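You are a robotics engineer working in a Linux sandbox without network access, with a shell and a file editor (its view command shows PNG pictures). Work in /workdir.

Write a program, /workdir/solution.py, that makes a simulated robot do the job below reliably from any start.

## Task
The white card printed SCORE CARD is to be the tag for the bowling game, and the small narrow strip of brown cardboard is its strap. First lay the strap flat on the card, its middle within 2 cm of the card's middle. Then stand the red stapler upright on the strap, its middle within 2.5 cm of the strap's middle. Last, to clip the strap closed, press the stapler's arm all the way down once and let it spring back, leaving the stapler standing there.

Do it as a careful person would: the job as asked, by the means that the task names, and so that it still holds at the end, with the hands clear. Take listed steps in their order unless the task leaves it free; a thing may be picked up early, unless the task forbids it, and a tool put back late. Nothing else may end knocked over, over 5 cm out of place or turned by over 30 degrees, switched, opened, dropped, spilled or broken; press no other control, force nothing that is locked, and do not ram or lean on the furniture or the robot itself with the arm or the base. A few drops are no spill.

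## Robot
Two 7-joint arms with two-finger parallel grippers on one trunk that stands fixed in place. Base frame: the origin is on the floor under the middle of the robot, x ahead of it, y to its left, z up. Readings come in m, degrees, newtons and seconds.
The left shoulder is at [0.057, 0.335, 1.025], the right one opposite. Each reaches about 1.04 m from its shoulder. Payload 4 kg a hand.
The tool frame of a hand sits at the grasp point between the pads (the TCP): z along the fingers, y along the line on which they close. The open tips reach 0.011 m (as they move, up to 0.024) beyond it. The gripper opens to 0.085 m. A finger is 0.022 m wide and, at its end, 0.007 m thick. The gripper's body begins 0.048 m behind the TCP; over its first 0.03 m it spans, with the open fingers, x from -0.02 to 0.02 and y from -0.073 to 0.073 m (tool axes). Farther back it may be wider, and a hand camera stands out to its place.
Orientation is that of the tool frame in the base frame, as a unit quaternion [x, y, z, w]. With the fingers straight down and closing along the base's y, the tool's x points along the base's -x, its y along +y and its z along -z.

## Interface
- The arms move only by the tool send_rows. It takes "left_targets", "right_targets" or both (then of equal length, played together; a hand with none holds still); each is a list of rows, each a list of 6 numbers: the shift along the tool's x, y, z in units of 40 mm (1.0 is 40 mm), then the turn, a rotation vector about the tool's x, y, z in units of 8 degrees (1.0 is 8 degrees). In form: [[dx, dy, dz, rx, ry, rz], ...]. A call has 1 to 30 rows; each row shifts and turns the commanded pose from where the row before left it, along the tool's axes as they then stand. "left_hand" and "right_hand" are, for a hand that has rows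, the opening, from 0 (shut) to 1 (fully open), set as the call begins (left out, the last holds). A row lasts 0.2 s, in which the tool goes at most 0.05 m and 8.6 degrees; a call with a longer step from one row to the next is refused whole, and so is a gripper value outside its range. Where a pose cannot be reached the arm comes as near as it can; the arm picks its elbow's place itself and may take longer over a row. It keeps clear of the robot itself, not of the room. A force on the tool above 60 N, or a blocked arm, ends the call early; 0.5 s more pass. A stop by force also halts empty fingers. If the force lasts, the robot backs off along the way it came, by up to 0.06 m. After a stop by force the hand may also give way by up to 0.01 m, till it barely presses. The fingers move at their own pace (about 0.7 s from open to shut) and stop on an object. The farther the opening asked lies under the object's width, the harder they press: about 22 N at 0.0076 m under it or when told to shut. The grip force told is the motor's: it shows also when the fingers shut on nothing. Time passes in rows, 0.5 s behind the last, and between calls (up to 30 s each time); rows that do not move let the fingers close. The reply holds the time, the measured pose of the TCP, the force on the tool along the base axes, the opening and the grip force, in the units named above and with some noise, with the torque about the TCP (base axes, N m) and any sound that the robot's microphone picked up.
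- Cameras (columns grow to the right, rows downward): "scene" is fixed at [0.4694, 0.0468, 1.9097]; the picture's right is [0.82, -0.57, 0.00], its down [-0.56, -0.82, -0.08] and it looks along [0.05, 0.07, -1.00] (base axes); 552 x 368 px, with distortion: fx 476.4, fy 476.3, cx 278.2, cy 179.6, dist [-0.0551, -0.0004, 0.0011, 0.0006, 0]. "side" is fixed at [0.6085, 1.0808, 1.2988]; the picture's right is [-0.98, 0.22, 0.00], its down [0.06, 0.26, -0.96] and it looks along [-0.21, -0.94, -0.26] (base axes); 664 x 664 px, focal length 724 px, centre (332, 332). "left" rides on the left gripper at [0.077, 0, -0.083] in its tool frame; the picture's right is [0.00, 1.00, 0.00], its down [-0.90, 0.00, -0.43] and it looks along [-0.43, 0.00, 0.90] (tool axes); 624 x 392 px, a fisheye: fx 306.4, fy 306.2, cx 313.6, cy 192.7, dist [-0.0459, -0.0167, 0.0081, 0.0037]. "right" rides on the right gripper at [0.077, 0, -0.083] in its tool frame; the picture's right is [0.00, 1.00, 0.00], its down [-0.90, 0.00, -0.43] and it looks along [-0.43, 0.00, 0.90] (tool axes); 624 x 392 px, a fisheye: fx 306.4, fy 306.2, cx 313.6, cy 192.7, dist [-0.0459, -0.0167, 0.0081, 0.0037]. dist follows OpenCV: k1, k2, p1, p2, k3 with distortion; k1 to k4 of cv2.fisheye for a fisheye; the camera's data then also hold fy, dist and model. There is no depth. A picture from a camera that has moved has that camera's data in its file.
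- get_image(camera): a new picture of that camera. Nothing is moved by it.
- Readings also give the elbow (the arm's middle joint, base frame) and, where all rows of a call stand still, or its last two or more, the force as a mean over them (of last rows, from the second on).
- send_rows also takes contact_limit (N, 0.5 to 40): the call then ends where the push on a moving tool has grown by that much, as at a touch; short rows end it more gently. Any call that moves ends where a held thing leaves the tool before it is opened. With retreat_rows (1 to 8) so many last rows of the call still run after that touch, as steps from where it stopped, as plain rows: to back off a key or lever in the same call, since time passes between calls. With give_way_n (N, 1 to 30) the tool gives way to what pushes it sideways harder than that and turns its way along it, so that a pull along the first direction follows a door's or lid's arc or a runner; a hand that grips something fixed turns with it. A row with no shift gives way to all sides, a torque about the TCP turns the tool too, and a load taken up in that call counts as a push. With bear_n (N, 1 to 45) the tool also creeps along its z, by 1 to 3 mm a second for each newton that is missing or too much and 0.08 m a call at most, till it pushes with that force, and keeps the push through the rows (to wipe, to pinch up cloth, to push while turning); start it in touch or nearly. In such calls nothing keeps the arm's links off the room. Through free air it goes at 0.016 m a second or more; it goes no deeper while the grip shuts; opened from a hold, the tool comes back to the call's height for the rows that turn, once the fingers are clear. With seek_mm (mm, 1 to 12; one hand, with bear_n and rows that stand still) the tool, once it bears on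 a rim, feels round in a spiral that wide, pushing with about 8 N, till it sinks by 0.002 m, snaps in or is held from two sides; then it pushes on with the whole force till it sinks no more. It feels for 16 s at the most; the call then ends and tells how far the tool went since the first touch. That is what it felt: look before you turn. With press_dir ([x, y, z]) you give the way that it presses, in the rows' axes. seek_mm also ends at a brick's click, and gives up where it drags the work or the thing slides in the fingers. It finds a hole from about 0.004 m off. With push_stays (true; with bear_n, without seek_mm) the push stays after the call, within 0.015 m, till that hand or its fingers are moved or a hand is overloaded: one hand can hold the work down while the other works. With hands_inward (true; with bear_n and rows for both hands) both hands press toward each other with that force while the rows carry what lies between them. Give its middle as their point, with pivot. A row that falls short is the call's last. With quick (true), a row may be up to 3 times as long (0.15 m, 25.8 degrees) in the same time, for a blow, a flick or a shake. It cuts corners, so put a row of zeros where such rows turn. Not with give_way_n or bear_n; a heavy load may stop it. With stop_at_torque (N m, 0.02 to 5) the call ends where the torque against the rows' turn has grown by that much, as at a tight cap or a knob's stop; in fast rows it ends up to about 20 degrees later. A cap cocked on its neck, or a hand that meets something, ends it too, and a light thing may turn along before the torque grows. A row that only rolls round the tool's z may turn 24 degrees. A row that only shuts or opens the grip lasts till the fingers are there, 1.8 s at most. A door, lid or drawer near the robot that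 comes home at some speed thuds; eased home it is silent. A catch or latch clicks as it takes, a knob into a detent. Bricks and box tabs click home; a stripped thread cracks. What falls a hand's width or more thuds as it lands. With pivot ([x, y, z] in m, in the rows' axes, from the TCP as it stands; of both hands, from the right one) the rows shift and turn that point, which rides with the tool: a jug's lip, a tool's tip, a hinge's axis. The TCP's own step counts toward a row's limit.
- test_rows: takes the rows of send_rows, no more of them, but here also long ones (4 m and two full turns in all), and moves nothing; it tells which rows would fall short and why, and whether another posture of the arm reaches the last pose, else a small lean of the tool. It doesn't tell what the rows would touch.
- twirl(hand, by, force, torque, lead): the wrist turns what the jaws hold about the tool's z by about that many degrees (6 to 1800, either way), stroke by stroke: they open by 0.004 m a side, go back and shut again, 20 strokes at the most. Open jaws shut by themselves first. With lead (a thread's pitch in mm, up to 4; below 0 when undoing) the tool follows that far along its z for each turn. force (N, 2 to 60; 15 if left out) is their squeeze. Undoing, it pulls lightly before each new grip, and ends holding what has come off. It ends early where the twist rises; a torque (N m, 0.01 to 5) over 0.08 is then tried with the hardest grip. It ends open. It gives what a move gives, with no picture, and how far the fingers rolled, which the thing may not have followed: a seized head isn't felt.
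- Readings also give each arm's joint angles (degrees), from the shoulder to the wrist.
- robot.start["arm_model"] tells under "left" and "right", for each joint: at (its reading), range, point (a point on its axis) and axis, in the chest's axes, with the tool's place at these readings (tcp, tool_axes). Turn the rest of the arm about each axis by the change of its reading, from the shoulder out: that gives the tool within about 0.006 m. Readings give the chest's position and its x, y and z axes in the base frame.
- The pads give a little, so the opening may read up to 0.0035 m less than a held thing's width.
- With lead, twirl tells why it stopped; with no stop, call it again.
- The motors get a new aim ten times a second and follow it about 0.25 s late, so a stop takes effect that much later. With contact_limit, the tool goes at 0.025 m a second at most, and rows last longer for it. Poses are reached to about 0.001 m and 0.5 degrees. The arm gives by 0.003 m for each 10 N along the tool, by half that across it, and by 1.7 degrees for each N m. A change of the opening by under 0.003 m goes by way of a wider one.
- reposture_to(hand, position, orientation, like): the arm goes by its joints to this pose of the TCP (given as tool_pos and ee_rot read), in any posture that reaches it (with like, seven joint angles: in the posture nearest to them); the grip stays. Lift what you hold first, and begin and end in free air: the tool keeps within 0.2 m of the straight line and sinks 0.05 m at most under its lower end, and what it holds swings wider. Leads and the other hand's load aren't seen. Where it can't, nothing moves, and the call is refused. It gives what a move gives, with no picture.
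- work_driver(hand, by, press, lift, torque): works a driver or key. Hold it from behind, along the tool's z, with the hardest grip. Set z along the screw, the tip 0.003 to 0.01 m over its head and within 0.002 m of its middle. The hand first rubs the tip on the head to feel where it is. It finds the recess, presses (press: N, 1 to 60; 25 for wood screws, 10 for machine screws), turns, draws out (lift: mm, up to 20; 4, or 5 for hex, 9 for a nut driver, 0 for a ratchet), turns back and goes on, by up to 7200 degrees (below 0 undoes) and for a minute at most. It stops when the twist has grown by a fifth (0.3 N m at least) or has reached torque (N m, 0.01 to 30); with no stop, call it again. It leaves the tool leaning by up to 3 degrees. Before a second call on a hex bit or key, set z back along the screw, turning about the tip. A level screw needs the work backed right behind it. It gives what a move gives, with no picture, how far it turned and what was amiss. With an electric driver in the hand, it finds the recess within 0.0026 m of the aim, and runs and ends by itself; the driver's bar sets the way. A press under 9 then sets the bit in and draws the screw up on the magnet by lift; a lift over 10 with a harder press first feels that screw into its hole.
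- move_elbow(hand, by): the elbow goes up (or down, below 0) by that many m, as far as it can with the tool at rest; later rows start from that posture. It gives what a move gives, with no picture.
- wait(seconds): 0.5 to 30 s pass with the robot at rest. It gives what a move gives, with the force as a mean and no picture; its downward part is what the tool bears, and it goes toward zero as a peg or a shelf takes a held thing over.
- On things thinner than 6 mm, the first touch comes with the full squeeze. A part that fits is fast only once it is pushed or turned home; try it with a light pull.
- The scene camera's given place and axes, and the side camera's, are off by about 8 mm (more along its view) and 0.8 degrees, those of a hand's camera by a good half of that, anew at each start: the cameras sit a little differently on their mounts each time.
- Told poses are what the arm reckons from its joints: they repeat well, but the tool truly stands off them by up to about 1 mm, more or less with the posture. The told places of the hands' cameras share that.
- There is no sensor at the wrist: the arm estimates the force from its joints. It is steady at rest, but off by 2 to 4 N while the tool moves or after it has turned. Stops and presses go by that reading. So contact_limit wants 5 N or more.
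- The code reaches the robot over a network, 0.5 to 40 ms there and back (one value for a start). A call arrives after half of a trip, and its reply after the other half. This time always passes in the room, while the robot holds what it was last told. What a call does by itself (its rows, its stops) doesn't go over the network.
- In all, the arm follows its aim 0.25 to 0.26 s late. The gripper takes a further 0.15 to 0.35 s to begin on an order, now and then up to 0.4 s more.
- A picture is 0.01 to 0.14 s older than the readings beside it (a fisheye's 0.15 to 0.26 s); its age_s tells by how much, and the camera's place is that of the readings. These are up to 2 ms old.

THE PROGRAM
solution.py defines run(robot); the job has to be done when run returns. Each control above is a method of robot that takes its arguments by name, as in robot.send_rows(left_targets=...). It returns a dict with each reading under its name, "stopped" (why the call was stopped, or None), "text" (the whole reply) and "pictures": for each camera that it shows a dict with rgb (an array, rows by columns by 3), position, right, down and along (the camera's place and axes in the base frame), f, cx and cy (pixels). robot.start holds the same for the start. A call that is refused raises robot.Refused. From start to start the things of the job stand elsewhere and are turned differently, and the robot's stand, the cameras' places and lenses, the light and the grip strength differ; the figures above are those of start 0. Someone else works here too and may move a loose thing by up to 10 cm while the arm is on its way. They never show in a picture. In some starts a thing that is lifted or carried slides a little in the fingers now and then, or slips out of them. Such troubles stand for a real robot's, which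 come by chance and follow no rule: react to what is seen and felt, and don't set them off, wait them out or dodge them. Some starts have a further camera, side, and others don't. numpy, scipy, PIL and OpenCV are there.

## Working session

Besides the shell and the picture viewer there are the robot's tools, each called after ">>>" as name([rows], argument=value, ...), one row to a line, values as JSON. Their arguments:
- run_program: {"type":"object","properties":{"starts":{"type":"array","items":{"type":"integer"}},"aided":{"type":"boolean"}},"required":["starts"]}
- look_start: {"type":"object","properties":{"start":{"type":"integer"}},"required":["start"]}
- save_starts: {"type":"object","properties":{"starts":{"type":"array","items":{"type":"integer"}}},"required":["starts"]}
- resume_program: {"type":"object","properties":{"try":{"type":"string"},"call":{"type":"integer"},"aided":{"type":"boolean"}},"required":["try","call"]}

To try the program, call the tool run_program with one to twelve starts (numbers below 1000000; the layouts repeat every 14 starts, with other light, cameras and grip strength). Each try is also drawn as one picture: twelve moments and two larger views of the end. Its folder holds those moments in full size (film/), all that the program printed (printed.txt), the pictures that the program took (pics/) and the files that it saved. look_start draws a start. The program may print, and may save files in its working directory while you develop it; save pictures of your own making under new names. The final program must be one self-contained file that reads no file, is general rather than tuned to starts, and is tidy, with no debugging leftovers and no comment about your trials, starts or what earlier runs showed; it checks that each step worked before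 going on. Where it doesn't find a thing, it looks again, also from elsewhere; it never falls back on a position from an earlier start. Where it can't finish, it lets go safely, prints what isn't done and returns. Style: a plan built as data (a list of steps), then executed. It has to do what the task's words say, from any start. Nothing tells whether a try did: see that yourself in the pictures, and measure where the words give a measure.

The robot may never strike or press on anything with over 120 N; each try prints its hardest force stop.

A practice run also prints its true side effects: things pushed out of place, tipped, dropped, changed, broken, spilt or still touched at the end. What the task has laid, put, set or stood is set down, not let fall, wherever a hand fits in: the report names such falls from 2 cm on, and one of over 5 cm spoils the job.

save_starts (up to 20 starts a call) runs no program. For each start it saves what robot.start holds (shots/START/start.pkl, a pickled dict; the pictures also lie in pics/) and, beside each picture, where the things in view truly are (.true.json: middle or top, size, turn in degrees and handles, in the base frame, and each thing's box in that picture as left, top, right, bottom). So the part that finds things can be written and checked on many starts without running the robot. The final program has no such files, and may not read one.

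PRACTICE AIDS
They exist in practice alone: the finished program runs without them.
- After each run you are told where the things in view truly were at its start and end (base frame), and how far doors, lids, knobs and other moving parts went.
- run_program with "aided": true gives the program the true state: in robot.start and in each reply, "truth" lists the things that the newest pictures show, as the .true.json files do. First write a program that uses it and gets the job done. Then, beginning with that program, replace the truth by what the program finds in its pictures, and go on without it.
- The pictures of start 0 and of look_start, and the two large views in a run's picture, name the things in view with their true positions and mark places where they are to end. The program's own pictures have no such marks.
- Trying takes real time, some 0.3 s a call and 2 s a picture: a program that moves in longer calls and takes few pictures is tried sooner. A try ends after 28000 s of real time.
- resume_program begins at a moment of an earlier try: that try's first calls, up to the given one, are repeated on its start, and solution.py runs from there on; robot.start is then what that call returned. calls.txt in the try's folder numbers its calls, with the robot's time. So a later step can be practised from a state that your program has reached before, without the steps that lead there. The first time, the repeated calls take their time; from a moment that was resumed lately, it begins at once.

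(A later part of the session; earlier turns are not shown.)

```bash
cd /workdir && sed -n 520,1070p dev/core.py
```

```text
            error, agreement = measure_mount(picture, self.tool, self.opening)
            if agreement > max(self.mount_agreement, 0.6):
                self.mount_error, self.mount_agreement = error, agreement
        view = View(picture, self.mount_error)
        view.hide([self.tool.carry(part) for part in finger_parts(self.opening)])
        return view

    def look_at(self, point, aside=0.0):
        """Takes a picture of a point on the bench from above, with the fingers out of the way."""
        yaw = np.degrees(np.arctan2(*(point - self.shoulder)[1::-1]))
        for lean in range(25, 56, 5):
            axes = tool_axes(yaw, lean)
            back = LOOK_HEIGHT * np.tan(np.radians(lean - 15))
            camera = level_pose(point, yaw).carry([-back, aside, LOOK_HEIGHT])
            pose = Pose(camera - axes @ CAMERA_ON_TOOL, axes)
            if np.isfinite(self.strain(pose)):
                self.move([pose], opening=WIDE_OPEN, rest=2 if self.opening > 0.08 else 5)
                return self.look()
        return None


# ---------------------------------------------------------------- free room

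class Surroundings:
    """What stands on the bench: all the space that no view shows bare bench behind."""

    CELL = 0.005
    AMPLE = 0.02

    def __init__(self, views, bench, places):
        centre = np.mean([view.camera.at for view in views], 0)
        grid = top_down(centre, 0.5, self.CELL, bench + 0.010)
        masks = [self.bare_bench(view, places.get(CARD)) for view in views]

        def seen_through(points):
            return np.any([sample(mask, view.project(points)) > 0.7 for view, mask in zip(views, masks)], 0)

        bare = seen_through(grid)
        self.grid, self.top = grid, self.bench_top(bare)
        taken = self.top & ~bare
        known = np.zeros_like(taken)
        if STAPLER in places:
            known = STAPLER.distance(places[STAPLER], grid) < 0.010
        feet = cv2.morphologyEx((taken & ~known).astype(np.uint8), cv2.MORPH_OPEN, np.ones((4, 4), np.uint8))
        columns = grid[(cv2.dilate(feet, np.ones((7, 7), np.uint8)) > 0) & ~known]
        cells = np.vstack([columns, [[9.0, 9.0, bench]]])[:, None] + np.arange(0, 0.095, self.CELL)[:, None] * UP
        solid = np.logical_or.accumulate(~seen_through(cells)[:, ::-1], 1)[:, ::-1]
        self.fixed = self.everything = cKDTree(cells[solid])
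        if STAPLER in places:
            self.everything = cKDTree(np.vstack([cells[solid], places[STAPLER].carry(STAPLER.cloud(0.004))]))

    @staticmethod
    def bare_bench(view, card):
        bare = (view.colours["wood"] > 0.5).astype(np.uint8)
        if card is not None:
            bare |= view.cover(card.carry(CARD.shape * 1.05))
        return cv2.morphologyEx(bare, cv2.MORPH_CLOSE, np.ones((9, 9), np.uint8)) * view.clear

    @staticmethod
    def bench_top(bare):
        _, labels = cv2.connectedComponents(cv2.erode(bare.astype(np.uint8), np.ones((3, 3), np.uint8)))
        largest = labels == 1 + np.argmax(np.bincount(labels.ravel(), minlength=2)[1:])
        top = np.zeros(bare.shape, np.uint8)
        if largest.any():
            cv2.fillConvexPoly(top, cv2.convexHull(cv2.findNonZero(largest.astype(np.uint8))), 1)
        return cv2.erode(top, np.ones((3, 3), np.uint8)) > 0

    def over_bench(self, point):
        cell = ((point - self.grid[0, 0])[:2] / self.CELL).astype(int)
        return bool(self.top[tuple(np.clip(cell, 0, len(self.top) - 1))])

    def gap(self, points, moving):
        """The least room round the points while that thing is being moved."""
        tree = self.fixed if moving is STAPLER else self.everything
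        return min(tree.query(points, distance_upper_bound=self.AMPLE)[0].min(), self.AMPLE)

    def crowding(self, points, moving):
        """A cost that grows as the room round the points runs out."""
        return (max(0.016 - self.gap(points, moving), 0) * 500) ** 2


Grip = namedtuple("Grip", "tool opening cost")


def tips_at(point, yaw, lean, opening):
    """The tool pose with the fingertips' middle over the point and their lowest edge level with it."""
    axes = tool_axes(yaw, lean)
    return Pose(np.asarray(point) - tip_reach(opening) * axes[:, 2] + FINGER_HALF_WIDTH * abs(axes[2, 0]) * UP, axes)


@lru_cache(maxsize=None)
def grips_on(thing):
    """Ways to take the thing across its width, as tool poses in its own frame."""
    spans = [(0.018, 0.0, 0), (0.010, 0.0, 3), (0.011, 0.003, 5), (0.011, -0.003, 5)]
    off_middle_cost = 400 if thing is STAPLER else 250
    grips = []
    for turn, lean, along, (spare, aside, cost) in product(
            (0, 180), (0, 8, 15, 21, 27, 33, 39, 45), np.linspace(-0.03, 0.03, 7), spans):
        opening = thing.width + spare
        cost += 0.1 * lean + 0.4 * max(lean - 30, 0) + off_middle_cost * abs(along)
        grips.append(Grip(tips_at([along, aside, 0], turn, lean, opening), opening, cost))
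    return grips


Transfer = namedtuple("Transfer", "cost grip goal")


def plan_transfer(arm, thing, place, goals, room=None):
    """The grip and the goal, among (cost, pose) pairs, that suit the arm's reach and the room best."""
    def crowding(pose, grip):
        return room.crowding((pose @ grip.tool).carry(hand_cloud(grip.opening)), thing) if room else 0

    headroom = max(thing.height + HOVER, CARRY_HEIGHTS[0]) * UP
    options = []
    for grip in grips_on(thing):
        cost = grip.cost + arm.strain((place @ grip.tool).shifted(headroom))
        if np.isfinite(cost):
            cost += crowding(place, grip)
            options += [Transfer(cost + extra + 0.03 * abs(wrap(goal.yaw - place.yaw))
                                 + arm.strain((goal @ grip.tool).shifted(headroom)), grip, goal)
                        for extra, goal in goals]
    best = Transfer(np.inf, None, None)
    for option in sorted(options, key=lambda option: option.cost)[:1500]:
        if option.cost >= best.cost:
            break
        cost = option.cost + crowding(option.goal, option.grip)
        if cost < best.cost:
            best = option._replace(cost=cost)
    return best


def plan_route(arm, room, thing, start, goal, hold):
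    """Tool poses that lift the thing and take it round, or else over, whatever is in its way."""
    cloud = np.vstack([hold.carry(hand_cloud(thing.width, 0.018)), thing.cloud(0.015)])
    detours = [np.zeros(3)] + [radius * level_pose(np.zeros(3), yaw).axes[:, 0]
                               for radius in (0.07, 0.15) for yaw in range(0, 360, 45)]
    for height in CARRY_HEIGHTS:
        z = max(min(start.at[2], goal.at[2]) + height, start.at[2])
        first, last = start.at_height(z), goal.at_height(z)
        needed = min([0.018] + [room.gap(end.carry(cloud), thing) - 0.002 for end in (first, last)])
        if np.isinf(arm.strain(first @ hold, FULL_STRETCH) + arm.strain(last @ hold, FULL_STRETCH)):
            break

        @lru_cache(maxsize=None)
        def is_free(leg_start, leg_end):
            return all(room.gap(pose.carry(cloud), thing) >= needed for pose in between(leg_start, leg_end, 0.012))

        def stops_near(end):
            stops = [end.shifted(detour) for detour in detours[1:]]
            return [end] + [stop for stop in stops if np.isfinite(arm.strain(stop @ hold))
                            and all(room.over_bench(stop.at + 0.3 * detour) for detour in detours)]

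        routes = [(first, out, back, last) for out, back in product(stops_near(first), stops_near(last))]
        for route in sorted(routes, key=lambda route: sum(map(apart, route, route[1:])) + 0.01 * len(set(route))):
            if all(map(is_free, route, route[1:])):
                return [pose @ hold for pose in dict.fromkeys(route)]
    raise Trouble(f"there is no free way for the {thing.name}")


# ---------------------------------------------------------------- the job

class Job:
    """What is known of the bench, and the steps' actions and checks."""

    def __init__(self, robot):
        self.robot = robot
        self.arms = [Arm(robot, hand) for hand in HANDS]
        self.bench, self.bench_measured = USUAL_BENCH_HEIGHT, False
        self.places = {}
        self.load = None
        self.pressed = self.sprung_back = False

    # -- finding things

    def use(self, arm):
        """Makes it the working arm, with the other one out of its way."""
        if arm is not self.arm and not self.arm.parked:
            self.arm.park(self.bench)
        self.arm = arm

    def floor_under(self, thing, point):
        below = {CARD: [], STRAP: [CARD], STAPLER: [CARD, STRAP]}[thing]
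        return self.bench + sum(other.height for other in below
                                if other in self.places and other.distance(self.places[other], point) == 0)

    def seen_from_afar(self, thing, picture):
        return spot(thing, View(picture), BENCH_MIDDLE, 0.57, self.bench)

    def leads(self, thing):
        """Points worth a close look: where it was last, what the fixed cameras show, the whole bench."""
        if thing in self.places:
            yield self.places.pop(thing).at
        if not self.arm.parked:
            self.arm.park(self.bench)
        for camera in ("scene", "side"):
            if camera in self.robot.start["pictures"]:
                picture = self.robot.get_image(camera=camera)["pictures"][camera]
                yield from (sighting.pose.at for sighting in self.seen_from_afar(thing, picture)[:2])
        for y, x in product((0.32, 0.11, -0.11, -0.32), (-0.15, 0.10)):
            yield np.array([BENCH_MIDDLE[0] + x, BENCH_MIDDLE[1] + y, self.bench])

    def inspect(self, thing):
        """Finds the thing and measures its pose from three close views, which it returns."""
        for lead in self.leads(thing):
            if abs(lead[1] - self.arm.shoulder[1]) > 0.65:
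                self.use(min(self.arms, key=lambda arm: abs(lead[1] - arm.shoulder[1])))
            for _ in range(3):
                view = self.arm.look_at(lead)
                found = spot(thing, view, lead, 0.24, self.floor_under(thing, lead)) if view else []
                if not found:
                    break
                centred, lead = np.linalg.norm(found[0].pose.at - lead) < 0.045, found[0].pose.at
                if not centred:
                    continue
                views = [view, *filter(None, (self.arm.look_at(lead, aside) for aside in (-0.11, 0.11)))]
                spread = (0.02, 0.02, 0.004 if self.bench_measured else 0.02, 0, 0, 15)
                sighting = fit_either_way(thing, found[0].pose, views, spread)
                if sighting.agreement > 0.72:
                    if not self.bench_measured:
                        self.bench, self.bench_measured = float(sighting.pose.at[2]), True
                    self.places[thing] = sighting.pose.at_height(self.floor_under(thing, sighting.pose.at))
                    return views
        raise Trouble(f"the {thing.name} is nowhere to be seen")

    def follow(self, thing, views):
        """Brings a flat thing's place up to date from views taken for something else."""
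        place = self.places[thing]
        sighting = fit_thing(thing, place, views)
        if sighting.in_view > 0.3 and sighting.agreement > 0.6:
            self.places[thing] = sighting.pose
            return True
        for other in spot(thing, views[0], place.at, 0.18, self.bench):
            if other.agreement > 0.8 and other.in_view > 0.6:
                self.places[thing] = other.pose.at_height(self.floor_under(thing, other.pose.at))
                return True
        return sighting.in_view <= 0.3

    # -- taking, carrying and setting down

    def choose_arm(self, thing, goals):
        self.use(min(self.arms, key=lambda arm: plan_transfer(arm, thing, self.places[thing], goals).cost
                     + (arm is not self.arm)))

    def in_hand(self, thing, expected, view):
        """The tool's pose in the frame of the thing that it holds."""
        if self.arm.opening < thing.width - 0.009:
            raise Trouble(f"the {thing.name} is not in the fingers")
        sighting = fit_thing(thing, expected, [view], (0.02, 0.003, 0.004, 0, 5, 3), (40, 20, 10, 5))
        if sighting.agreement < 0.5:
            raise Trouble(f"the {thing.name} does not lie well in the fingers")
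        return sighting.pose

    def take(self, thing, grip):
        """Brings the fingertips down to the bench on both sides of the thing and shuts them."""
        arm, place = self.arm, self.places[thing]
        gap = thing.height + HOVER
        arm.move([arm.eased((place @ grip.tool).shifted(SAFE_HEIGHT * UP))], opening=grip.opening, rest=2)
        arm.move_gently((place @ grip.tool).shifted(gap * UP), rest=1)
        sighting = fit_thing(thing, place, [arm.look()], reaches=(20, 10, 4))
        if sighting.agreement < 0.6 or apart(sighting.pose, place) > 0.008:
            raise Trouble(f"the {thing.name} is no longer where it was")
        place = self.places[thing] = sighting.pose
        arm.move([(place @ grip.tool).shifted(gap * UP)])
        if gap > 2 * HOVER:
            arm.move_gently((place @ grip.tool).shifted(HOVER * UP))
        if not arm.feel_down(arm.tip_height - place.at[2] + 0.016) or arm.tip_height > place.at[2] + 0.008:
            raise Trouble("the fingertips did not come down on the bench")
        if thing is STRAP and place.at[2] == self.bench:
            self.bench = arm.tip_height
        growth = tip_reach(thing.width) - tip_reach(grip.opening)
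        if thing is STAPLER:
            arm.move([arm.aim.shifted(growth * UP)])
        self.load = thing, place
        arm.set_fingers(0)
        if arm.opening > thing.width + 0.003:
            raise Trouble(f"the fingers did not shut squarely on the {thing.name}")
        held = self.in_hand(thing, place, arm.look())
        if apart(held, place) > 0.012:
            raise Trouble(f"the {thing.name} is not held where it should be")
        self.places[thing] = level_pose(held.at, held.yaw).at_height(place.at[2])
        return self.places[thing].inverse() @ arm.tool

    def carry(self, thing, hold, goal, room):
        """Takes the held thing to just above the goal; returns how it is held now, and a view."""
        arm = self.arm
        route = plan_route(arm, room, thing, self.places[thing], goal, hold)
        try:
            arm.move(route[:1], step=0.008)
            arm.move(route[1:], step=0.022, rest=2)
        finally:
            now = arm.tool @ hold.inverse()
            self.places[thing] = level_pose(now.at, now.yaw)
        view = arm.look()
        held = self.in_hand(thing, now, view)
        self.places[thing] = level_pose(held.at, held.yaw)
        return (held if held.tilt > 4 else self.places[thing]).inverse() @ arm.tool, view

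    def set_down(self, thing, hold, goal, opening):
        arm = self.arm
        arm.move([goal.at_height(max(self.places[thing].at[2], goal.at[2] + HOVER)) @ hold], step=0.01)
        if not arm.move([goal.shifted(0.010 * UP) @ hold], step=0.005, touch=6):
            arm.feel_down(0.028)
        self.let_go(opening)
        self.places[thing] = goal

    def let_go(self, opening):
        self.arm.set_fingers(opening)
        self.load = None
        self.arm.rise_to(self.bench + SAFE_HEIGHT)

    def deliver(self, thing, transfer, room, base):
        """Moves the thing onto the base, and goes after the base if that is moved meanwhile."""
        if transfer.grip is None:
            raise Trouble(f"the {thing.name} cannot be brought there with this arm")
        on_base = self.places[base].inverse() @ transfer.goal
        home, opening = self.places[thing], transfer.grip.opening
        hold = self.take(thing, transfer.grip)
        stop = self.viewpoint(transfer.goal, hold, room) if thing is STAPLER else transfer.goal
        for _ in range(5):
            hold, view = self.carry(thing, hold, stop, room)
            in_sight = [self.follow(flat, [view]) for flat in dict.fromkeys((CARD, base))]
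            goal = self.places[base] @ on_base
            hand = (goal @ hold).carry(hand_cloud(opening))
            moved_too_tight = apart(goal, transfer.goal) > 0.01 and (
                room.gap(np.vstack([hand, goal.carry(STAPLER.cloud(0.01))]), thing) < 0.008
                or np.isinf(self.arm.strain(goal.shifted((thing.height + HOVER) * UP) @ hold)))
            if not all(in_sight) or moved_too_tight or (base is STRAP and not self.strap_is_laid()):
                break
            if apart(goal, self.places[thing]) < 0.012:
                self.set_down(thing, hold, goal, opening)
                return
            stop = goal
        hold, _ = self.carry(thing, hold, home, room)
        self.set_down(thing, hold, home, opening)
        raise Trouble(f"the {base.name} is no longer where it was")

    def viewpoint(self, goal, hold, room):
        """A stop beside the goal, from which the held stapler does not hide the strap."""
        cloud = np.vstack([hold.carry(hand_cloud(STAPLER.width)), STAPLER.cloud(0.01)]) + CARRY_HEIGHTS[0] * UP
        stops = [goal @ level_pose([0, aside, 0], 0) for aside in (-0.075, 0.075)]
        stops = [stop for stop in stops if room.gap(stop.carry(cloud), STAPLER) >= room.AMPLE
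                 and room.over_bench(stop.at) and np.isfinite(self.arm.strain(stop.shifted(0.04 * UP) @ hold))]
        return min(stops, key=lambda stop: apart(stop, self.places[STAPLER]), default=goal)

    def move_stapler_aside(self):
        """Stands the stapler on a free spot nearby, clear of the card and the strap."""
        self.choose_arm(STAPLER, [(0, self.places[STAPLER])])
        room = Surroundings(self.inspect(STAPLER), self.bench, self.places)
        place, cloud = self.places[STAPLER], STAPLER.cloud(0.012)
        goals = []
        for distance, way in product((0.06, 0.10, 0.14, 0.19), range(0, 360, 30)):
            goal = place.shifted(distance * level_pose(np.zeros(3), way).axes[:, 0]).at_height(self.bench)
            points = goal.carry(cloud)
            if all(map(room.over_bench, points[::7])) and all(
                    flat.distance(self.places[flat], points).min() > margin
                    for flat, margin in ((CARD, 0.04), (STRAP, 0.07)) if flat in self.places):
                goals.append((20 * distance + room.crowding(points, STAPLER), goal))
        transfer = plan_transfer(self.arm, STAPLER, place, goals, room)
        if transfer.grip is None:
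            raise Trouble("there is no free spot for the stapler")
        hold, _ = self.carry(STAPLER, self.take(STAPLER, transfer.grip), transfer.goal, room)
        self.set_down(STAPLER, hold, transfer.goal, transfer.grip.opening)

    def stapler_covers(self, thing):
        return (STAPLER in self.places and thing in self.places
                and STAPLER.distance(self.places[STAPLER], self.places[thing].at) < 0.025)

    def recover(self):
        """Sets down whatever is still held and lifts the hand clear."""
        arm = self.arm
        if self.load is not None:
            thing, _ = self.load
            if arm.opening > 0.002:
                arm.feel_down(arm.tip_height - self.bench + 0.010)
            self.let_go(max(arm.opening + 0.012, 0))
        arm.rise_to(self.bench + SAFE_HEIGHT)

    # -- the steps

    def find_things(self):
        for arm in self.arms:
            if not arm.parked:
                arm.park(self.bench)
        picture = self.robot.get_image(camera="scene")["pictures"]["scene"]
        for thing in (CARD, STAPLER, STRAP):
            if thing not in self.places:
                found = self.seen_from_afar(thing, picture)
                if found:
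                    self.places[thing] = found[0].pose
                else:
                    self.inspect(thing)

    def things_are_found(self):
        return len(self.places) == 3

    def strap_goals(self, room=None):
        """The card's middle at every turn; best wholly on the card and with room for the stapler."""
        card, goals = self.places[CARD], []
        later = np.vstack([STAPLER.cloud(0.01) * [1.12, 1, 1], tips_at(np.zeros(3), 0, 0, 0.05).carry(hand_cloud(0.05))])
        for turn in range(0, 360, 12):
            goal = card @ level_pose(CARD.height * UP, turn)
            overhang = CARD.distance(card, goal.carry(STRAP.shape)).max()
            cost = 500 * overhang + 0.03 * abs(wrap(goal.yaw - self.places[STAPLER].yaw, 180))
            cost += min(arm.strain((goal @ tips_at([0.03, 0, 0.08], way, lean, 0))) + 0.3 * lean
                        for arm, way, lean in product(self.arms, (0, 180), range(0, 41, 8)))
            goals.append((cost + (room.crowding(goal.carry(later), STAPLER) if room else 0), goal))
        return goals

    def lay_strap(self):
        if self.stapler_covers(CARD) or self.stapler_covers(STRAP):
            self.move_stapler_aside()
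        self.choose_arm(STRAP, self.strap_goals()[::3])
        views = self.inspect(CARD) + self.inspect(STRAP)
        for view in views[::3]:
            found = spot(STAPLER, view, view.camera.at, 0.24, self.bench)
            if found and found[0].in_view > 0.6 and found[0].agreement > 0.75:
                self.places[STAPLER] = fit_either_way(STAPLER, found[0].pose, views).pose
        room = Surroundings(views, self.bench, self.places)
        transfer = plan_transfer(self.arm, STRAP, self.places[STRAP], self.strap_goals(room), room)
        if transfer.grip is not None:
            hand = np.vstack([(pose @ transfer.grip.tool).carry(hand_cloud(transfer.grip.opening))
                              for pose in (self.places[STRAP], transfer.goal)])
            if room.gap(hand, STRAP) < min(0.004, room.gap(hand, STAPLER)):
                self.move_stapler_aside()
                return
        self.deliver(STRAP, transfer, room, CARD)
        self.inspect_strap_on_card()

    def inspect_strap_on_card(self):
        views = self.inspect(STRAP)
        if not self.follow(CARD, views):
            self.inspect(CARD)
        return views

    def strap_is_laid(self):
        return self.things_are_found() and apart(self.places[STRAP], self.places[CARD]) < 0.013

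    def stapler_goals(self, room=None):
        """Along the strap, set back a little so that the strap also bears the spot that is pressed."""
        goals = [self.places[STRAP] @ level_pose(STRAP.height * UP, turn) @ level_pose([-0.007, 0, 0], 0)
                 for turn in (0, 180)]
        return [(room.crowding(goal.carry(STAPLER.cloud(0.01)), STAPLER) if room else 0, goal) for goal in goals]

    def stand_stapler(self):
        if self.stapler_covers(STRAP):
            self.move_stapler_aside()
        self.choose_arm(STAPLER, self.stapler_goals())
        views = self.inspect_strap_on_card()
        if not self.strap_is_laid():
            raise Trouble("the strap is no longer on the card's middle")
        room = Surroundings(views + self.inspect(STAPLER), self.bench, self.places)
        transfer = plan_transfer(self.arm, STAPLER, self.places[STAPLER], self.stapler_goals(room), room)
        self.deliver(STAPLER, transfer, room, STRAP)
        self.inspect_stack()

    def inspect_stack(self):
        """Measures stapler and card; the strap is still between them if it shows nowhere else."""
        views = self.inspect(STAPLER)
        if not self.follow(CARD, views[:1]):
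            self.inspect(CARD)
        self.follow(STRAP, views[:1])
        return views

    def stapler_stands(self):
        if not self.strap_is_laid():
            return False
        along, across, _ = (self.places[STRAP].inverse() @ self.places[STAPLER]).at
        return np.hypot(along, across) < 0.020 and abs(across) < 0.008

    def press_stapler(self):
        """One stroke with the shut fingertips, along the arc of the stapler's arm and into its stop."""
        def strokes(arm):
            for turn, lean in product((0, 180), range(4, 45, 5)):
                edge_to_middle = FINGER_HALF_WIDTH * tool_axes(turn, lean)[0, 0]
                tool = tips_at(PRESS_TOP + [edge_to_middle, 0, 0], turn, lean, 0)
                yield arm.strain((self.places[STAPLER] @ tool).shifted(HOVER * UP)) + 0.1 * lean, tool

        self.use(min(self.arms, key=lambda arm: min(cost for cost, _ in strokes(arm)) + 3 * (arm is not self.arm)))
        arm = self.arm
        if arm.mount_agreement == 0:
            self.inspect_stack()
        place = self.places[STAPLER]
        cost, tool = min(strokes(arm), key=lambda stroke: stroke[0])
        if np.isinf(cost):
            raise Trouble("the stapler's arm is out of reach")
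        arm.move([arm.eased((place @ tool).shifted((SAFE_HEIGHT - STAPLER.height) * UP))], opening=0, rest=4)
        arm.move_gently((place @ tool).shifted(HOVER * UP), rest=1)
        sighting = fit_thing(STAPLER, place, [arm.look()], (0.004, 0.004, 0, 0, 0, 0.5), (14, 8, 4))
        if sighting.agreement < 0.5 or apart(sighting.pose, place) > 0.007:
            raise Trouble("the stapler is no longer where it was")
        top = sighting.pose @ tool
        bottom = top.shifted(place.axes @ (PRESS_BOTTOM - PRESS_TOP))
        free_push = arm.push
        stopped = arm.move([top.shifted(0.004 * UP), top, bottom, bottom.shifted(-0.011 * UP)],
                           step=0.002, touch=35, rest=2)
        depth = place.at[2] + PRESS_BOTTOM[2] - arm.tip_height
        self.pressed = abs(depth) < 0.006 and (stopped or arm.push - free_push > 8)
        arm.move([bottom.at_height(max(bottom.at[2], arm.aim.at[2])), top, top.shifted(HOVER * UP)], step=0.004)
        arm.rise_to(self.bench + SAFE_HEIGHT)
        if not self.pressed:
            self.inspect_stack()

    def check_stapler(self):
        """The stapler's outline only fits with its arm up."""
        self.inspect_stack()
        self.sprung_back = True

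    def clear_hands(self):
        for arm in self.arms:
            if not arm.parked:
                arm.park(self.bench)


Step = namedtuple("Step", "name action is_done tries")


def build_plan(job):
    return [Step("find the card, the strap and the stapler", job.find_things, job.things_are_found, 3),
            Step("lay the strap on the card", job.lay_strap, job.strap_is_laid, 8),
            Step("stand the stapler on the strap", job.stand_stapler, job.stapler_stands, 8),
            Step("press the stapler's arm down", job.press_stapler, lambda: job.pressed, 4),
            Step("see that the arm has sprung back", job.check_stapler, lambda: job.sprung_back, 2),
            Step("take the hands clear", job.clear_hands, lambda: all(arm.parked for arm in job.arms), 2)]


def execute(plan, job):
    """Always works on the first step that does not hold, so a step that came undone is made good."""
    tries_left = {step.name: step.tries for step in plan}
    while True:
        step = next((step for step in plan if not step.is_done()), None)
        if step is None or tries_left[step.name] == 0:
            return
        tries_left[step.name] -= 1
        for action in (step.action, job.recover):
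            try:
                action()
            except (Trouble, job.robot.Refused) as trouble:
                print(f"While trying to {step.name}: {trouble}")


def run(robot):
    job = Job(robot)
    plan = build_plan(job)
    execute(plan, job)
    undone = [step.name for step in plan if not step.is_done()]
    print("Not done: " + "; ".join(undone) if undone else "The job is done.")
```

```bash
cd /workdir && cut -c1-190 runs/007_start8/log.txt | grep -v "fit\[spot\]" | head -150
```

```text
      TRUE cardboard strip [0.548, 0.067, 0.882] 180.0 0
      TRUE cardboard score card [0.744, 0.023, 0.882] -116.0 0
      TRUE stapler [0.592, 0.003, 0.896] 180.0 0
>> find_things bench 0.8800
  #1 7.3 repo l n=0 c=None [0.3969, 0.4354, 1.1494] F [0.3, -0.4, 2.6] w 0.0852 J [-25, -3, -3, 92, -5, 80, 22]  
  #2 14.2 repo r n=0 c=None [0.397, -0.435, 1.1499] F [1.7, 1.6, 0.7] w 0.0852 J [-11, -3, 9, 92, -4, 80, 21]  
  #3 pic 0 scene
>> lay_strap bench 0.8800
PLAN left strap cost 13.4 grip [-5.8  0.  24.5] yaw -0.0 tilt 165.0 0.041999999999999996 goal [744.3  37.1 883. ] yaw -7.6 tilt 0.0 gaps  0.1s
PLAN right strap cost 13.4 grip [-8.   0.  24.9] yaw 0.0 tilt 159.0 0.041999999999999996 goal [744.3  37.1 883. ] yaw 28.4 tilt 0.0 gaps  0.0s
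>> inspect card bench 0.8800
  #4 22.6 send l n=14 c=None [0.6691, 0.0681, 1.0315] F [0.2, 0.8, 2.8] w 0.0852 J [13, 34, -18, 69, 14, 54, -8]  
  #5 pic 1 left
  #6 24.9 send l n=6 c=None [0.6227, -0.045, 1.0314] F [-0.4, 0.6, 2.2] w 0.0852 J [28, 36, -15, 66, 18, 56, -21]  
  #7 pic 2 left
  #8 27.0 send l n=8 c=None [0.7144, 0.1548, 1.0312] F [-0.7, 1.8, 3.7] w 0.0852 J [2, 37, -21, 65, 11, 56, 4]  
  #9 pic 3 left
    fit[inspect] card 3 [743.1  22.2 880.6] yaw 64.0 tilt 0.0 view 1.00 agree 1.00 err [-0.9 -0.8]
>> inspect strap bench 0.8806
  #10 29.4 send l n=9 c=None [0.4762, 0.1169, 1.0322] F [-0.4, 1.4, 2.5] w 0.0852 J [4, 8, -26, 107, 6, 41, -5]  
  #11 pic 4 left
  #12 31.6 send l n=6 c=None [0.4229, 0.0083, 1.0332] F [-0.3, 2.4, 4.0] w 0.0852 J [23, 12, -28, 103, 20, 45, -32]  
  #13 pic 5 left
  #14 33.8 send l n=8 c=None [0.5294, 0.2017, 1.0333] F [-0.6, -0.1, 5.1] w 0.0852 J [-9, 12, -24, 103, -3, 43, 18]  
  #15 pic 6 left
    fit[inspect] strap 3 [547.8  66.  879.9] yaw 0.1 tilt 0.0 view 1.00 agree 1.00 err [-0.2 -1. ]
    fit[lay_strap] stapler 6 [583.5   2.4 880.6] yaw 176.8 tilt 0.0 view 0.80 agree 0.35 err [-8.5 -0.6]
    fit[lay_strap] stapler 6 [592.1   2.3 880.6] yaw -0.1 tilt 0.0 view 0.77 agree 0.97 err [ 0.1 -0.7]
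PLAN left strap cost 29.3 grip [-40.6   0.   25.8] yaw 0.0 tilt 153.0 0.034 goal [743.1  22.2 883.6] yaw -68.0 tilt 0.0 gaps [np.float64(14.4), 20.0] 0.4s
>> take strap bench 0.8806
  #16 37.6 send l n=7 c=None [0.5061, 0.0656, 1.0212] F [1.8, 1.5, 2.7] w 0.0336 J [51, 16, 13, 98, 18, 46, -49]  
  #17 42.3 send l n=21 c=8 [0.5066, 0.0657, 0.9226] F [-0.8, -0.3, 1.5] w 0.0336 J [52, 24, 16, 108, 22, 29, -56]  
  #18 pic 7 left
    fit[take] strap 1 [548.   66.4 880.6] yaw -0.1 tilt 0.0 view 1.00 agree 1.00 err [ 0.  -0.6]
  #19 43.1 send l n=1 c=None [0.5066, 0.0669, 0.9228] F [-0.6, -0.8, 1.2] w 0.0336 J [52, 24, 16, 108, 22, 29, -56]  
  #20 46.7 send l n=22 c=6 [0.5062, 0.0661, 0.9051] F [-0.7, 0.1, 0.3] w 0.0336 J [53, 26, 17, 110, 22, 26, -57] stopped in row 15 (left hand): the force on the tool changed by as much as wa
  #21 48.0 send l n=1 c=None [0.5061, 0.0663, 0.9059] F [0.0, -1.2, 2.1] w 0.024 J [53, 26, 17, 110, 22, 25, -57]  
  #22 pic 8 left
    fit[in_hand] strap 1 [547.8  66.5 878.9] yaw 0.9 tilt 2.1 view 0.77 agree 1.00 err [-0.2 -0.5]
>> carry strap bench 0.8792
ROUTE [[548.0, 67.0, 911.0], [618.0, 67.0, 911.0], [694.0, 72.0, 911.0], [743.0, 22.0, 911.0]] 0.0s
  #23 49.4 send l n=4 c=None [0.506, 0.0673, 0.9363] F [-0.2, -0.8, -0.4] w 0.024 J [52, 23, 15, 108, 21, 31, -55]  
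  #24 51.5 send l n=22 c=None [0.5968, 0.0768, 0.9363] F [-0.5, -1.2, -1.2] w 0.0 J [30, 29, 1, 96, 13, 30, -25] stopped in row 8 (left hand): the held thing left the tool; the commanded pos
!! carry stopped in row 8 (left hand): the held thing left the tool; the commanded pose is now the measured one
!! lay_strap stopped in row 8 (left hand): the held thing left the tool; the commanded pose is now the measured one
  #25 52.6 send l n=1 c=None [0.5962, 0.0751, 0.9363] F [-0.4, -0.9, -1.4] w 0.012 J [30, 29, 1, 96, 13, 30, -25]  
  #26 54.3 send l n=6 c=None [0.5963, 0.0753, 1.0217] F [0.4, -0.4, -0.7] w 0.012 J [28, 23, -1, 88, 11, 44, -22]  
>> lay_strap bench 0.8792
PLAN left strap cost 13.9 grip [-8.   0.  24.9] yaw 0.0 tilt 159.0 0.041999999999999996 goal [743.1  22.2 883.6] yaw -8.0 tilt 0.0 gaps  0.0s
PLAN right strap cost 13.7 grip [-8.   0.  24.9] yaw 0.0 tilt 159.0 0.041999999999999996 goal [743.1  22.2 883.6] yaw 28.0 tilt 0.0 gaps  0.0s
>> inspect card bench 0.8792
  #27 56.4 send l n=7 c=None [0.6693, 0.0534, 1.0327] F [-0.7, 0.2, -0.9] w 0.0848 J [20, 34, -8, 68, 6, 53, -4]  
  #28 pic 9 left
      TRUE cardboard strip [0.575, 0.067, 0.882] -180.0 0
  #29 58.3 send l n=5 c=None [0.6241, -0.0467, 1.0318] F [-0.2, -0.1, 0.8] w 0.0848 J [33, 35, -5, 66, 10, 55, -16]  
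  #30 pic 10 left
  #31 60.5 send l n=8 c=None [0.7157, 0.1537, 1.0308] F [-1.3, 1.1, -1.7] w 0.0848 J [8, 36, -10, 66, 2, 55, 9]  
  #32 pic 11 left
    fit[inspect] card 3 [743.4  22.  880.8] yaw 64.0 tilt 0.0 view 1.00 agree 1.00 err [-0.6 -1. ]
>> inspect strap bench 0.8792
  #33 62.5 send l n=7 c=None [0.5635, 0.0998, 1.0635] F [-0.1, -0.8, -1.1] w 0.0848 J [17, 17, -10, 89, 5, 49, -4]  
  #34 pic 12 left
  #35 64.2 send l n=4 c=None [0.5023, 0.101, 1.0318] F [-0.9, -0.3, 0.3] w 0.0848 J [18, 11, -12, 102, 4, 42, -4]  
  #36 pic 13 left
  #37 66.1 send l n=5 c=None [0.4518, 0.0038, 1.0316] F [-1.7, 0.3, -1.5] w 0.0848 J [34, 14, -12, 100, 15, 44, -27]  
  #38 pic 14 left
  #39 68.3 send l n=8 c=None [0.5532, 0.1998, 1.0316] F [0.3, -0.3, -1.2] w 0.0848 J [2, 13, -11, 100, -6, 43, 19]  
  #40 pic 15 left
    fit[inspect] strap 3 [574.3  66.2 879.5] yaw 0.3 tilt 0.0 view 1.00 agree 1.00 err [-0.7 -0.8]
    fit[lay_strap] stapler 6 [591.9   2.1 879.2] yaw -0.0 tilt 0.0 view 0.86 agree 0.97 err [-0.1 -0.9]
    fit[lay_strap] stapler 6 [588.3   2.1 879.2] yaw 178.5 tilt 0.0 view 0.86 agree 0.33 err [-3.7 -0.9]
PLAN left strap cost 67.8 grip [-40.2   0.   25. ] yaw 0.0 tilt 153.0 0.041999999999999996 goal [743.4  22.  882.2] yaw -68.0 tilt 0.0 gaps [np.float64(3.0), 20.0] 0.7s
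>> move_stapler_aside bench 0.8792
PLAN left stapler cost 0.0 grip [ 0.  0. 20.] yaw 0.0 tilt 180.0 0.055999999999999994 goal [591.9   2.1 879.2] yaw -0.0 tilt 0.0 gaps  0.0s
PLAN right stapler cost 0.0 grip [ 0.  0. 20.] yaw 0.0 tilt 180.0 0.055999999999999994 goal [591.9   2.1 879.2] yaw -0.0 tilt 0.0 gaps  0.0s
>> inspect stapler bench 0.8792
  #41 72.2 send l n=6 c=None [0.5224, 0.0421, 1.0314] F [-2.2, 0.9, -0.8] w 0.0848 J [23, 17, -12, 94, 6, 44, -5]  
  #42 pic 16 left
  #43 74.2 send l n=5 c=None [0.4651, -0.0507, 1.0314] F [-0.2, 0.7, -0.9] w 0.0848 J [39, 19, -10, 92, 14, 46, -24]  
  #44 pic 17 left
  #45 76.3 send l n=8 c=None [0.5814, 0.1374, 1.0318] F [-1.6, 0.0, -1.2] w 0.0848 J [7, 19, -13, 92, -2, 45, 14]  
  #46 pic 18 left
    fit[inspect] stapler 3 [591.4   2.3 880.6] yaw 0.2 tilt 0.0 view 1.00 agree 0.97 err [-0.6 -0.7]
    fit[inspect] stapler 3 [592.    3.2 884.5] yaw 178.2 tilt 0.0 view 1.00 agree 0.46 err [0.  0.2]
PLAN left stapler cost 3.1 grip [-2.8  0.  21.3] yaw 0.0 tilt 172.0 0.055999999999999994 goal [591.4 -97.7 879.2] yaw 0.2 tilt 0.0 gaps [20.0, 20.0] 0.2s
>> take stapler bench 0.8792
  #47 79.1 send l n=9 c=None [0.5885, 0.0006, 1.0153] F [-0.5, -0.7, -2.4] w 0.056 J [34, 40, -1, 54, 5, 79, -35]  
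  #48 81.6 send l n=10 c=8 [0.5885, 0.0004, 0.9734] F [0.0, 1.9, 2.4] w 0.056 J [34, 41, -1, 60, 5, 72, -36]  
  #49 pic 19 left
    fit[take] stapler 1 [591.8   2.3 879.2] yaw 0.2 tilt 0.0 view 1.00 agree 0.91 err [-0.2 -0.7]
  #50 82.4 send l n=1 c=None [0.5893, 0.0008, 0.9734] F [-0.4, 2.0, 2.0] w 0.056 J [34, 42, -1, 60, 5, 72, -36]  
  #51 85.3 send l n=12 c=8 [0.5893, 0.0006, 0.9134] F [-0.1, -0.3, -1.3] w 0.056 J [34, 44, 0, 66, 5, 64, -36]  
  #52 88.7 send l n=20 c=6 [0.5888, 0.0004, 0.9005] F [-0.5, -0.6, 0.9] w 0.056 J [34, 45, 0, 67, 5, 62, -36] stopped in row 14 (left hand): the force on the tool changed by as much as was a
  #53 89.4 send l n=1 c=None [0.5889, 0.0003, 0.904] F [-0.2, -1.4, -1.2] w 0.056 J [34, 44, 0, 67, 5, 62, -36]  
  #54 91.2 send l n=1 c=None [0.5892, 0.0007, 0.9036] F [-0.2, -1.1, -1.3] w 0.038 J [34, 44, 0, 67, 5, 62, -36]  
  #55 pic 20 left
      TRUE stapler [0.592, 0.001, 0.896] 180.0 0
    fit[in_hand] stapler 1 [597.4  -0.6 874. ] yaw 1.8 tilt 5.4 view 0.70 agree 0.62 err [ 5.4 -1.6]
>> carry stapler bench 0.8792
ROUTE [[597.0, -1.0, 909.0], [591.0, -98.0, 909.0]] 0.0s
  #56 92.6 send l n=4 c=None [0.5901, 0.0, 0.9357] F [2.2, -2.2, 0.0] w 0.0384 J [34, 43, 0, 64, 5, 66, -36]  
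  #57 94.5 send l n=7 c=None [0.5838, -0.0935, 0.9353] F [-1.1, 2.9, 4.8] w 0.0356 J [41, 52, 0, 46, 5, 76, -41]  
  #58 pic 21 left
      TRUE stapler [0.588, -0.093, 0.896] 179.0 0
    fit[in_hand] stapler 1 [582.4 -94.7 884.2] yaw 0.4 tilt 7.0 view 0.52 agree 0.89 err [-5.6 -1.7]
>> set_down stapler bench 0.8792
  #59 95.5 send l n=2 c=None [0.5872, -0.0956, 0.9431] F [0.5, -0.6, -1.9] w 0.0356 J [44, 48, 2, 55, 9, 67, -44]  
  #60 96.2 send l n=1 c=6 [0.5876, -0.0965, 0.9415] F [0.7, 0.0, 1.0] w 0.0356 J [44, 48, 2, 54, 8, 67, -44]  
  #61 98.1 send l n=19 c=6 [0.588, -0.0961, 0.9384] F [0.3, 0.6, -1.2] w 0.0356 J [44, 48, 2, 55, 9, 67, -44] stopped in row 7 (left hand): the force on the tool changed by as much as was as
  #62 99.2 send l n=1 c=None [0.5872, -0.0964, 0.9396] F [0.2, 0.6, 0.0] w 0.0568 J [44, 48, 2, 55, 9, 67, -44]  
  #63 100.9 send l n=6 c=None [0.5864, -0.0963, 1.0172] F [-0.9, -1.3, -0.1] w 0.0568 J [44, 46, 2, 44, 8, 80, -42]  
>> lay_strap bench 0.8792
PLAN left strap cost 14.0 grip [-8.   0.  24.9] yaw 0.0 tilt 159.0 0.041999999999999996 goal [743.4  22.  882.2] yaw -8.0 tilt 0.0 gaps  0.0s
PLAN right strap cost 13.4 grip [-8.   0.  24.9] yaw 0.0 tilt 159.0 0.041999999999999996 goal [743.4  22.  882.2] yaw 28.0 tilt 0.0 gaps  0.0s
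>> inspect card bench 0.8792
  #64 103.5 send l n=10 c=None [0.6676, 0.0559, 1.0327] F [-1.9, 0.1, 0.1] w 0.0852 J [20, 33, -7, 69, 6, 53, -4]  
  #65 pic 22 left
      TRUE stapler [0.594, -0.096, 0.896] 178.0 0
  #66 105.5 send l n=5 c=None [0.6229, -0.0445, 1.0321] F [0.8, 0.2, -0.1] w 0.0852 J [34, 35, -4, 66, 10, 55, -16]  
  #67 pic 23 left
  #68 107.6 send l n=8 c=None [0.7132, 0.1561, 1.0334] F [0.9, -0.8, 0.6] w 0.0852 J [8, 35, -10, 66, 2, 55, 9]  
  #69 pic 24 left
    fit[inspect] card 3 [743.2  21.9 881.2] yaw 64.1 tilt 0.0 view 1.00 agree 1.00 err [-0.8 -1.1]
>> inspect strap bench 0.8792
  #70 109.8 send l n=8 c=None [0.5006, 0.1035, 1.0319] F [-0.4, 0.3, 0.7] w 0.0852 J [18, 11, -12, 103, 5, 41, -4]  
  #71 pic 25 left
  #72 111.7 send l n=5 c=None [0.4505, 0.006, 1.0314] F [-0.1, 0.1, 2.3] w 0.0852 J [34, 13, -13, 100, 16, 44, -27]  
  #73 pic 26 left
  #74 113.8 send l n=8 c=None [0.5514, 0.2019, 1.0323] F [-0.1, -0.1, 0.3] w 0.0852 J [2, 13, -11, 100, -6, 43, 19]  
  #75 pic 27 left
    fit[inspect] strap 3 [574.3  66.1 879.4] yaw 0.4 tilt 0.0 view 1.00 agree 1.00 err [-0.7 -0.9]
    fit[lay_strap] stapler 6 [594.2 -97.4 879.2] yaw -1.6 tilt 0.0 view 0.84 agree 0.92 err [ 0.2 -1.4]
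    fit[lay_strap] stapler 6 [590.1 -97.5 879.2] yaw 167.2 tilt 0.0 view 0.84 agree 0.47 err [-3.9 -1.5]
    fit[lay_strap] stapler 6 [594.3 -97.5 879.2] yaw -1.6 tilt 0.0 view 0.84 agree 0.92 err [ 0.3 -1.5]
    fit[lay_strap] stapler 6 [594.5 -98.1 879.2] yaw 167.7 tilt 0.0 view 0.84 agree 0.46 err [ 0.5 -2.1]
PLAN left strap cost 14.0 grip [-8.   0.  24.9] yaw 0.0 tilt 159.0 0.041999999999999996 goal [743.2  21.9 882.2] yaw -7.9 tilt 0.0 gaps [20.0, 20.0] 0.6s
>> take strap bench 0.8792
  #76 117.7 send l n=7 c=None [0.5636, 0.0657, 1.0195] F [-0.6, 0.4, 0.9] w 0.0424 J [44, 25, 15, 84, 6, 54, -35]  
  #77 122.4 send l n=21 c=8 [0.5647, 0.0661, 0.9212] F [0.6, -1.8, -1.1] w 0.0424 J [44, 31, 15, 94, 6, 38, -37]  
  #78 pic 28 left
    fit[take] strap 1 [574.9  66.4 879.2] yaw 0.3 tilt 0.0 view 1.00 agree 1.00 err [-0.1 -0.6]
  #79 123.2 send l n=1 c=None [0.5647, 0.0661, 0.9211] F [0.5, -1.7, -1.3] w 0.0424 J [44, 31, 15, 94, 6, 38, -37]  
  #80 126.9 send l n=23 c=6 [0.5647, 0.0671, 0.9044] F [-0.4, 0.7, 1.2] w 0.0424 J [44, 32, 15, 96, 6, 35, -38] stopped in row 16 (left hand): the force on the tool changed by as much as was
  #81 128.7 send l n=1 c=None [0.5652, 0.0673, 0.9059] F [0.2, 0.8, 2.9] w 0.024 J [44, 32, 15, 96, 6, 35, -38]  
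  #82 pic 29 left
    fit[in_hand] strap 1 [574.7  67.  879. ] yaw 0.2 tilt 0.5 view 0.63 agree 1.00 err [-0.3  0. ]
>> carry strap bench 0.8796
ROUTE [[575.0, 67.0, 909.0], [743.0, 22.0, 909.0]] 0.0s
  #83 130.1 send l n=4 c=None [0.5649, 0.0673, 0.9355] F [0.9, 1.9, 0.3] w 0.024 J [44, 30, 15, 93, 6, 40, -37]  
  #84 132.6 send l n=10 c=None [0.7336, 0.0235, 0.9347] F [-0.5, 0.4, -1.1] w 0.024 J [30, 50, 7, 52, 1, 57, -20]  
```

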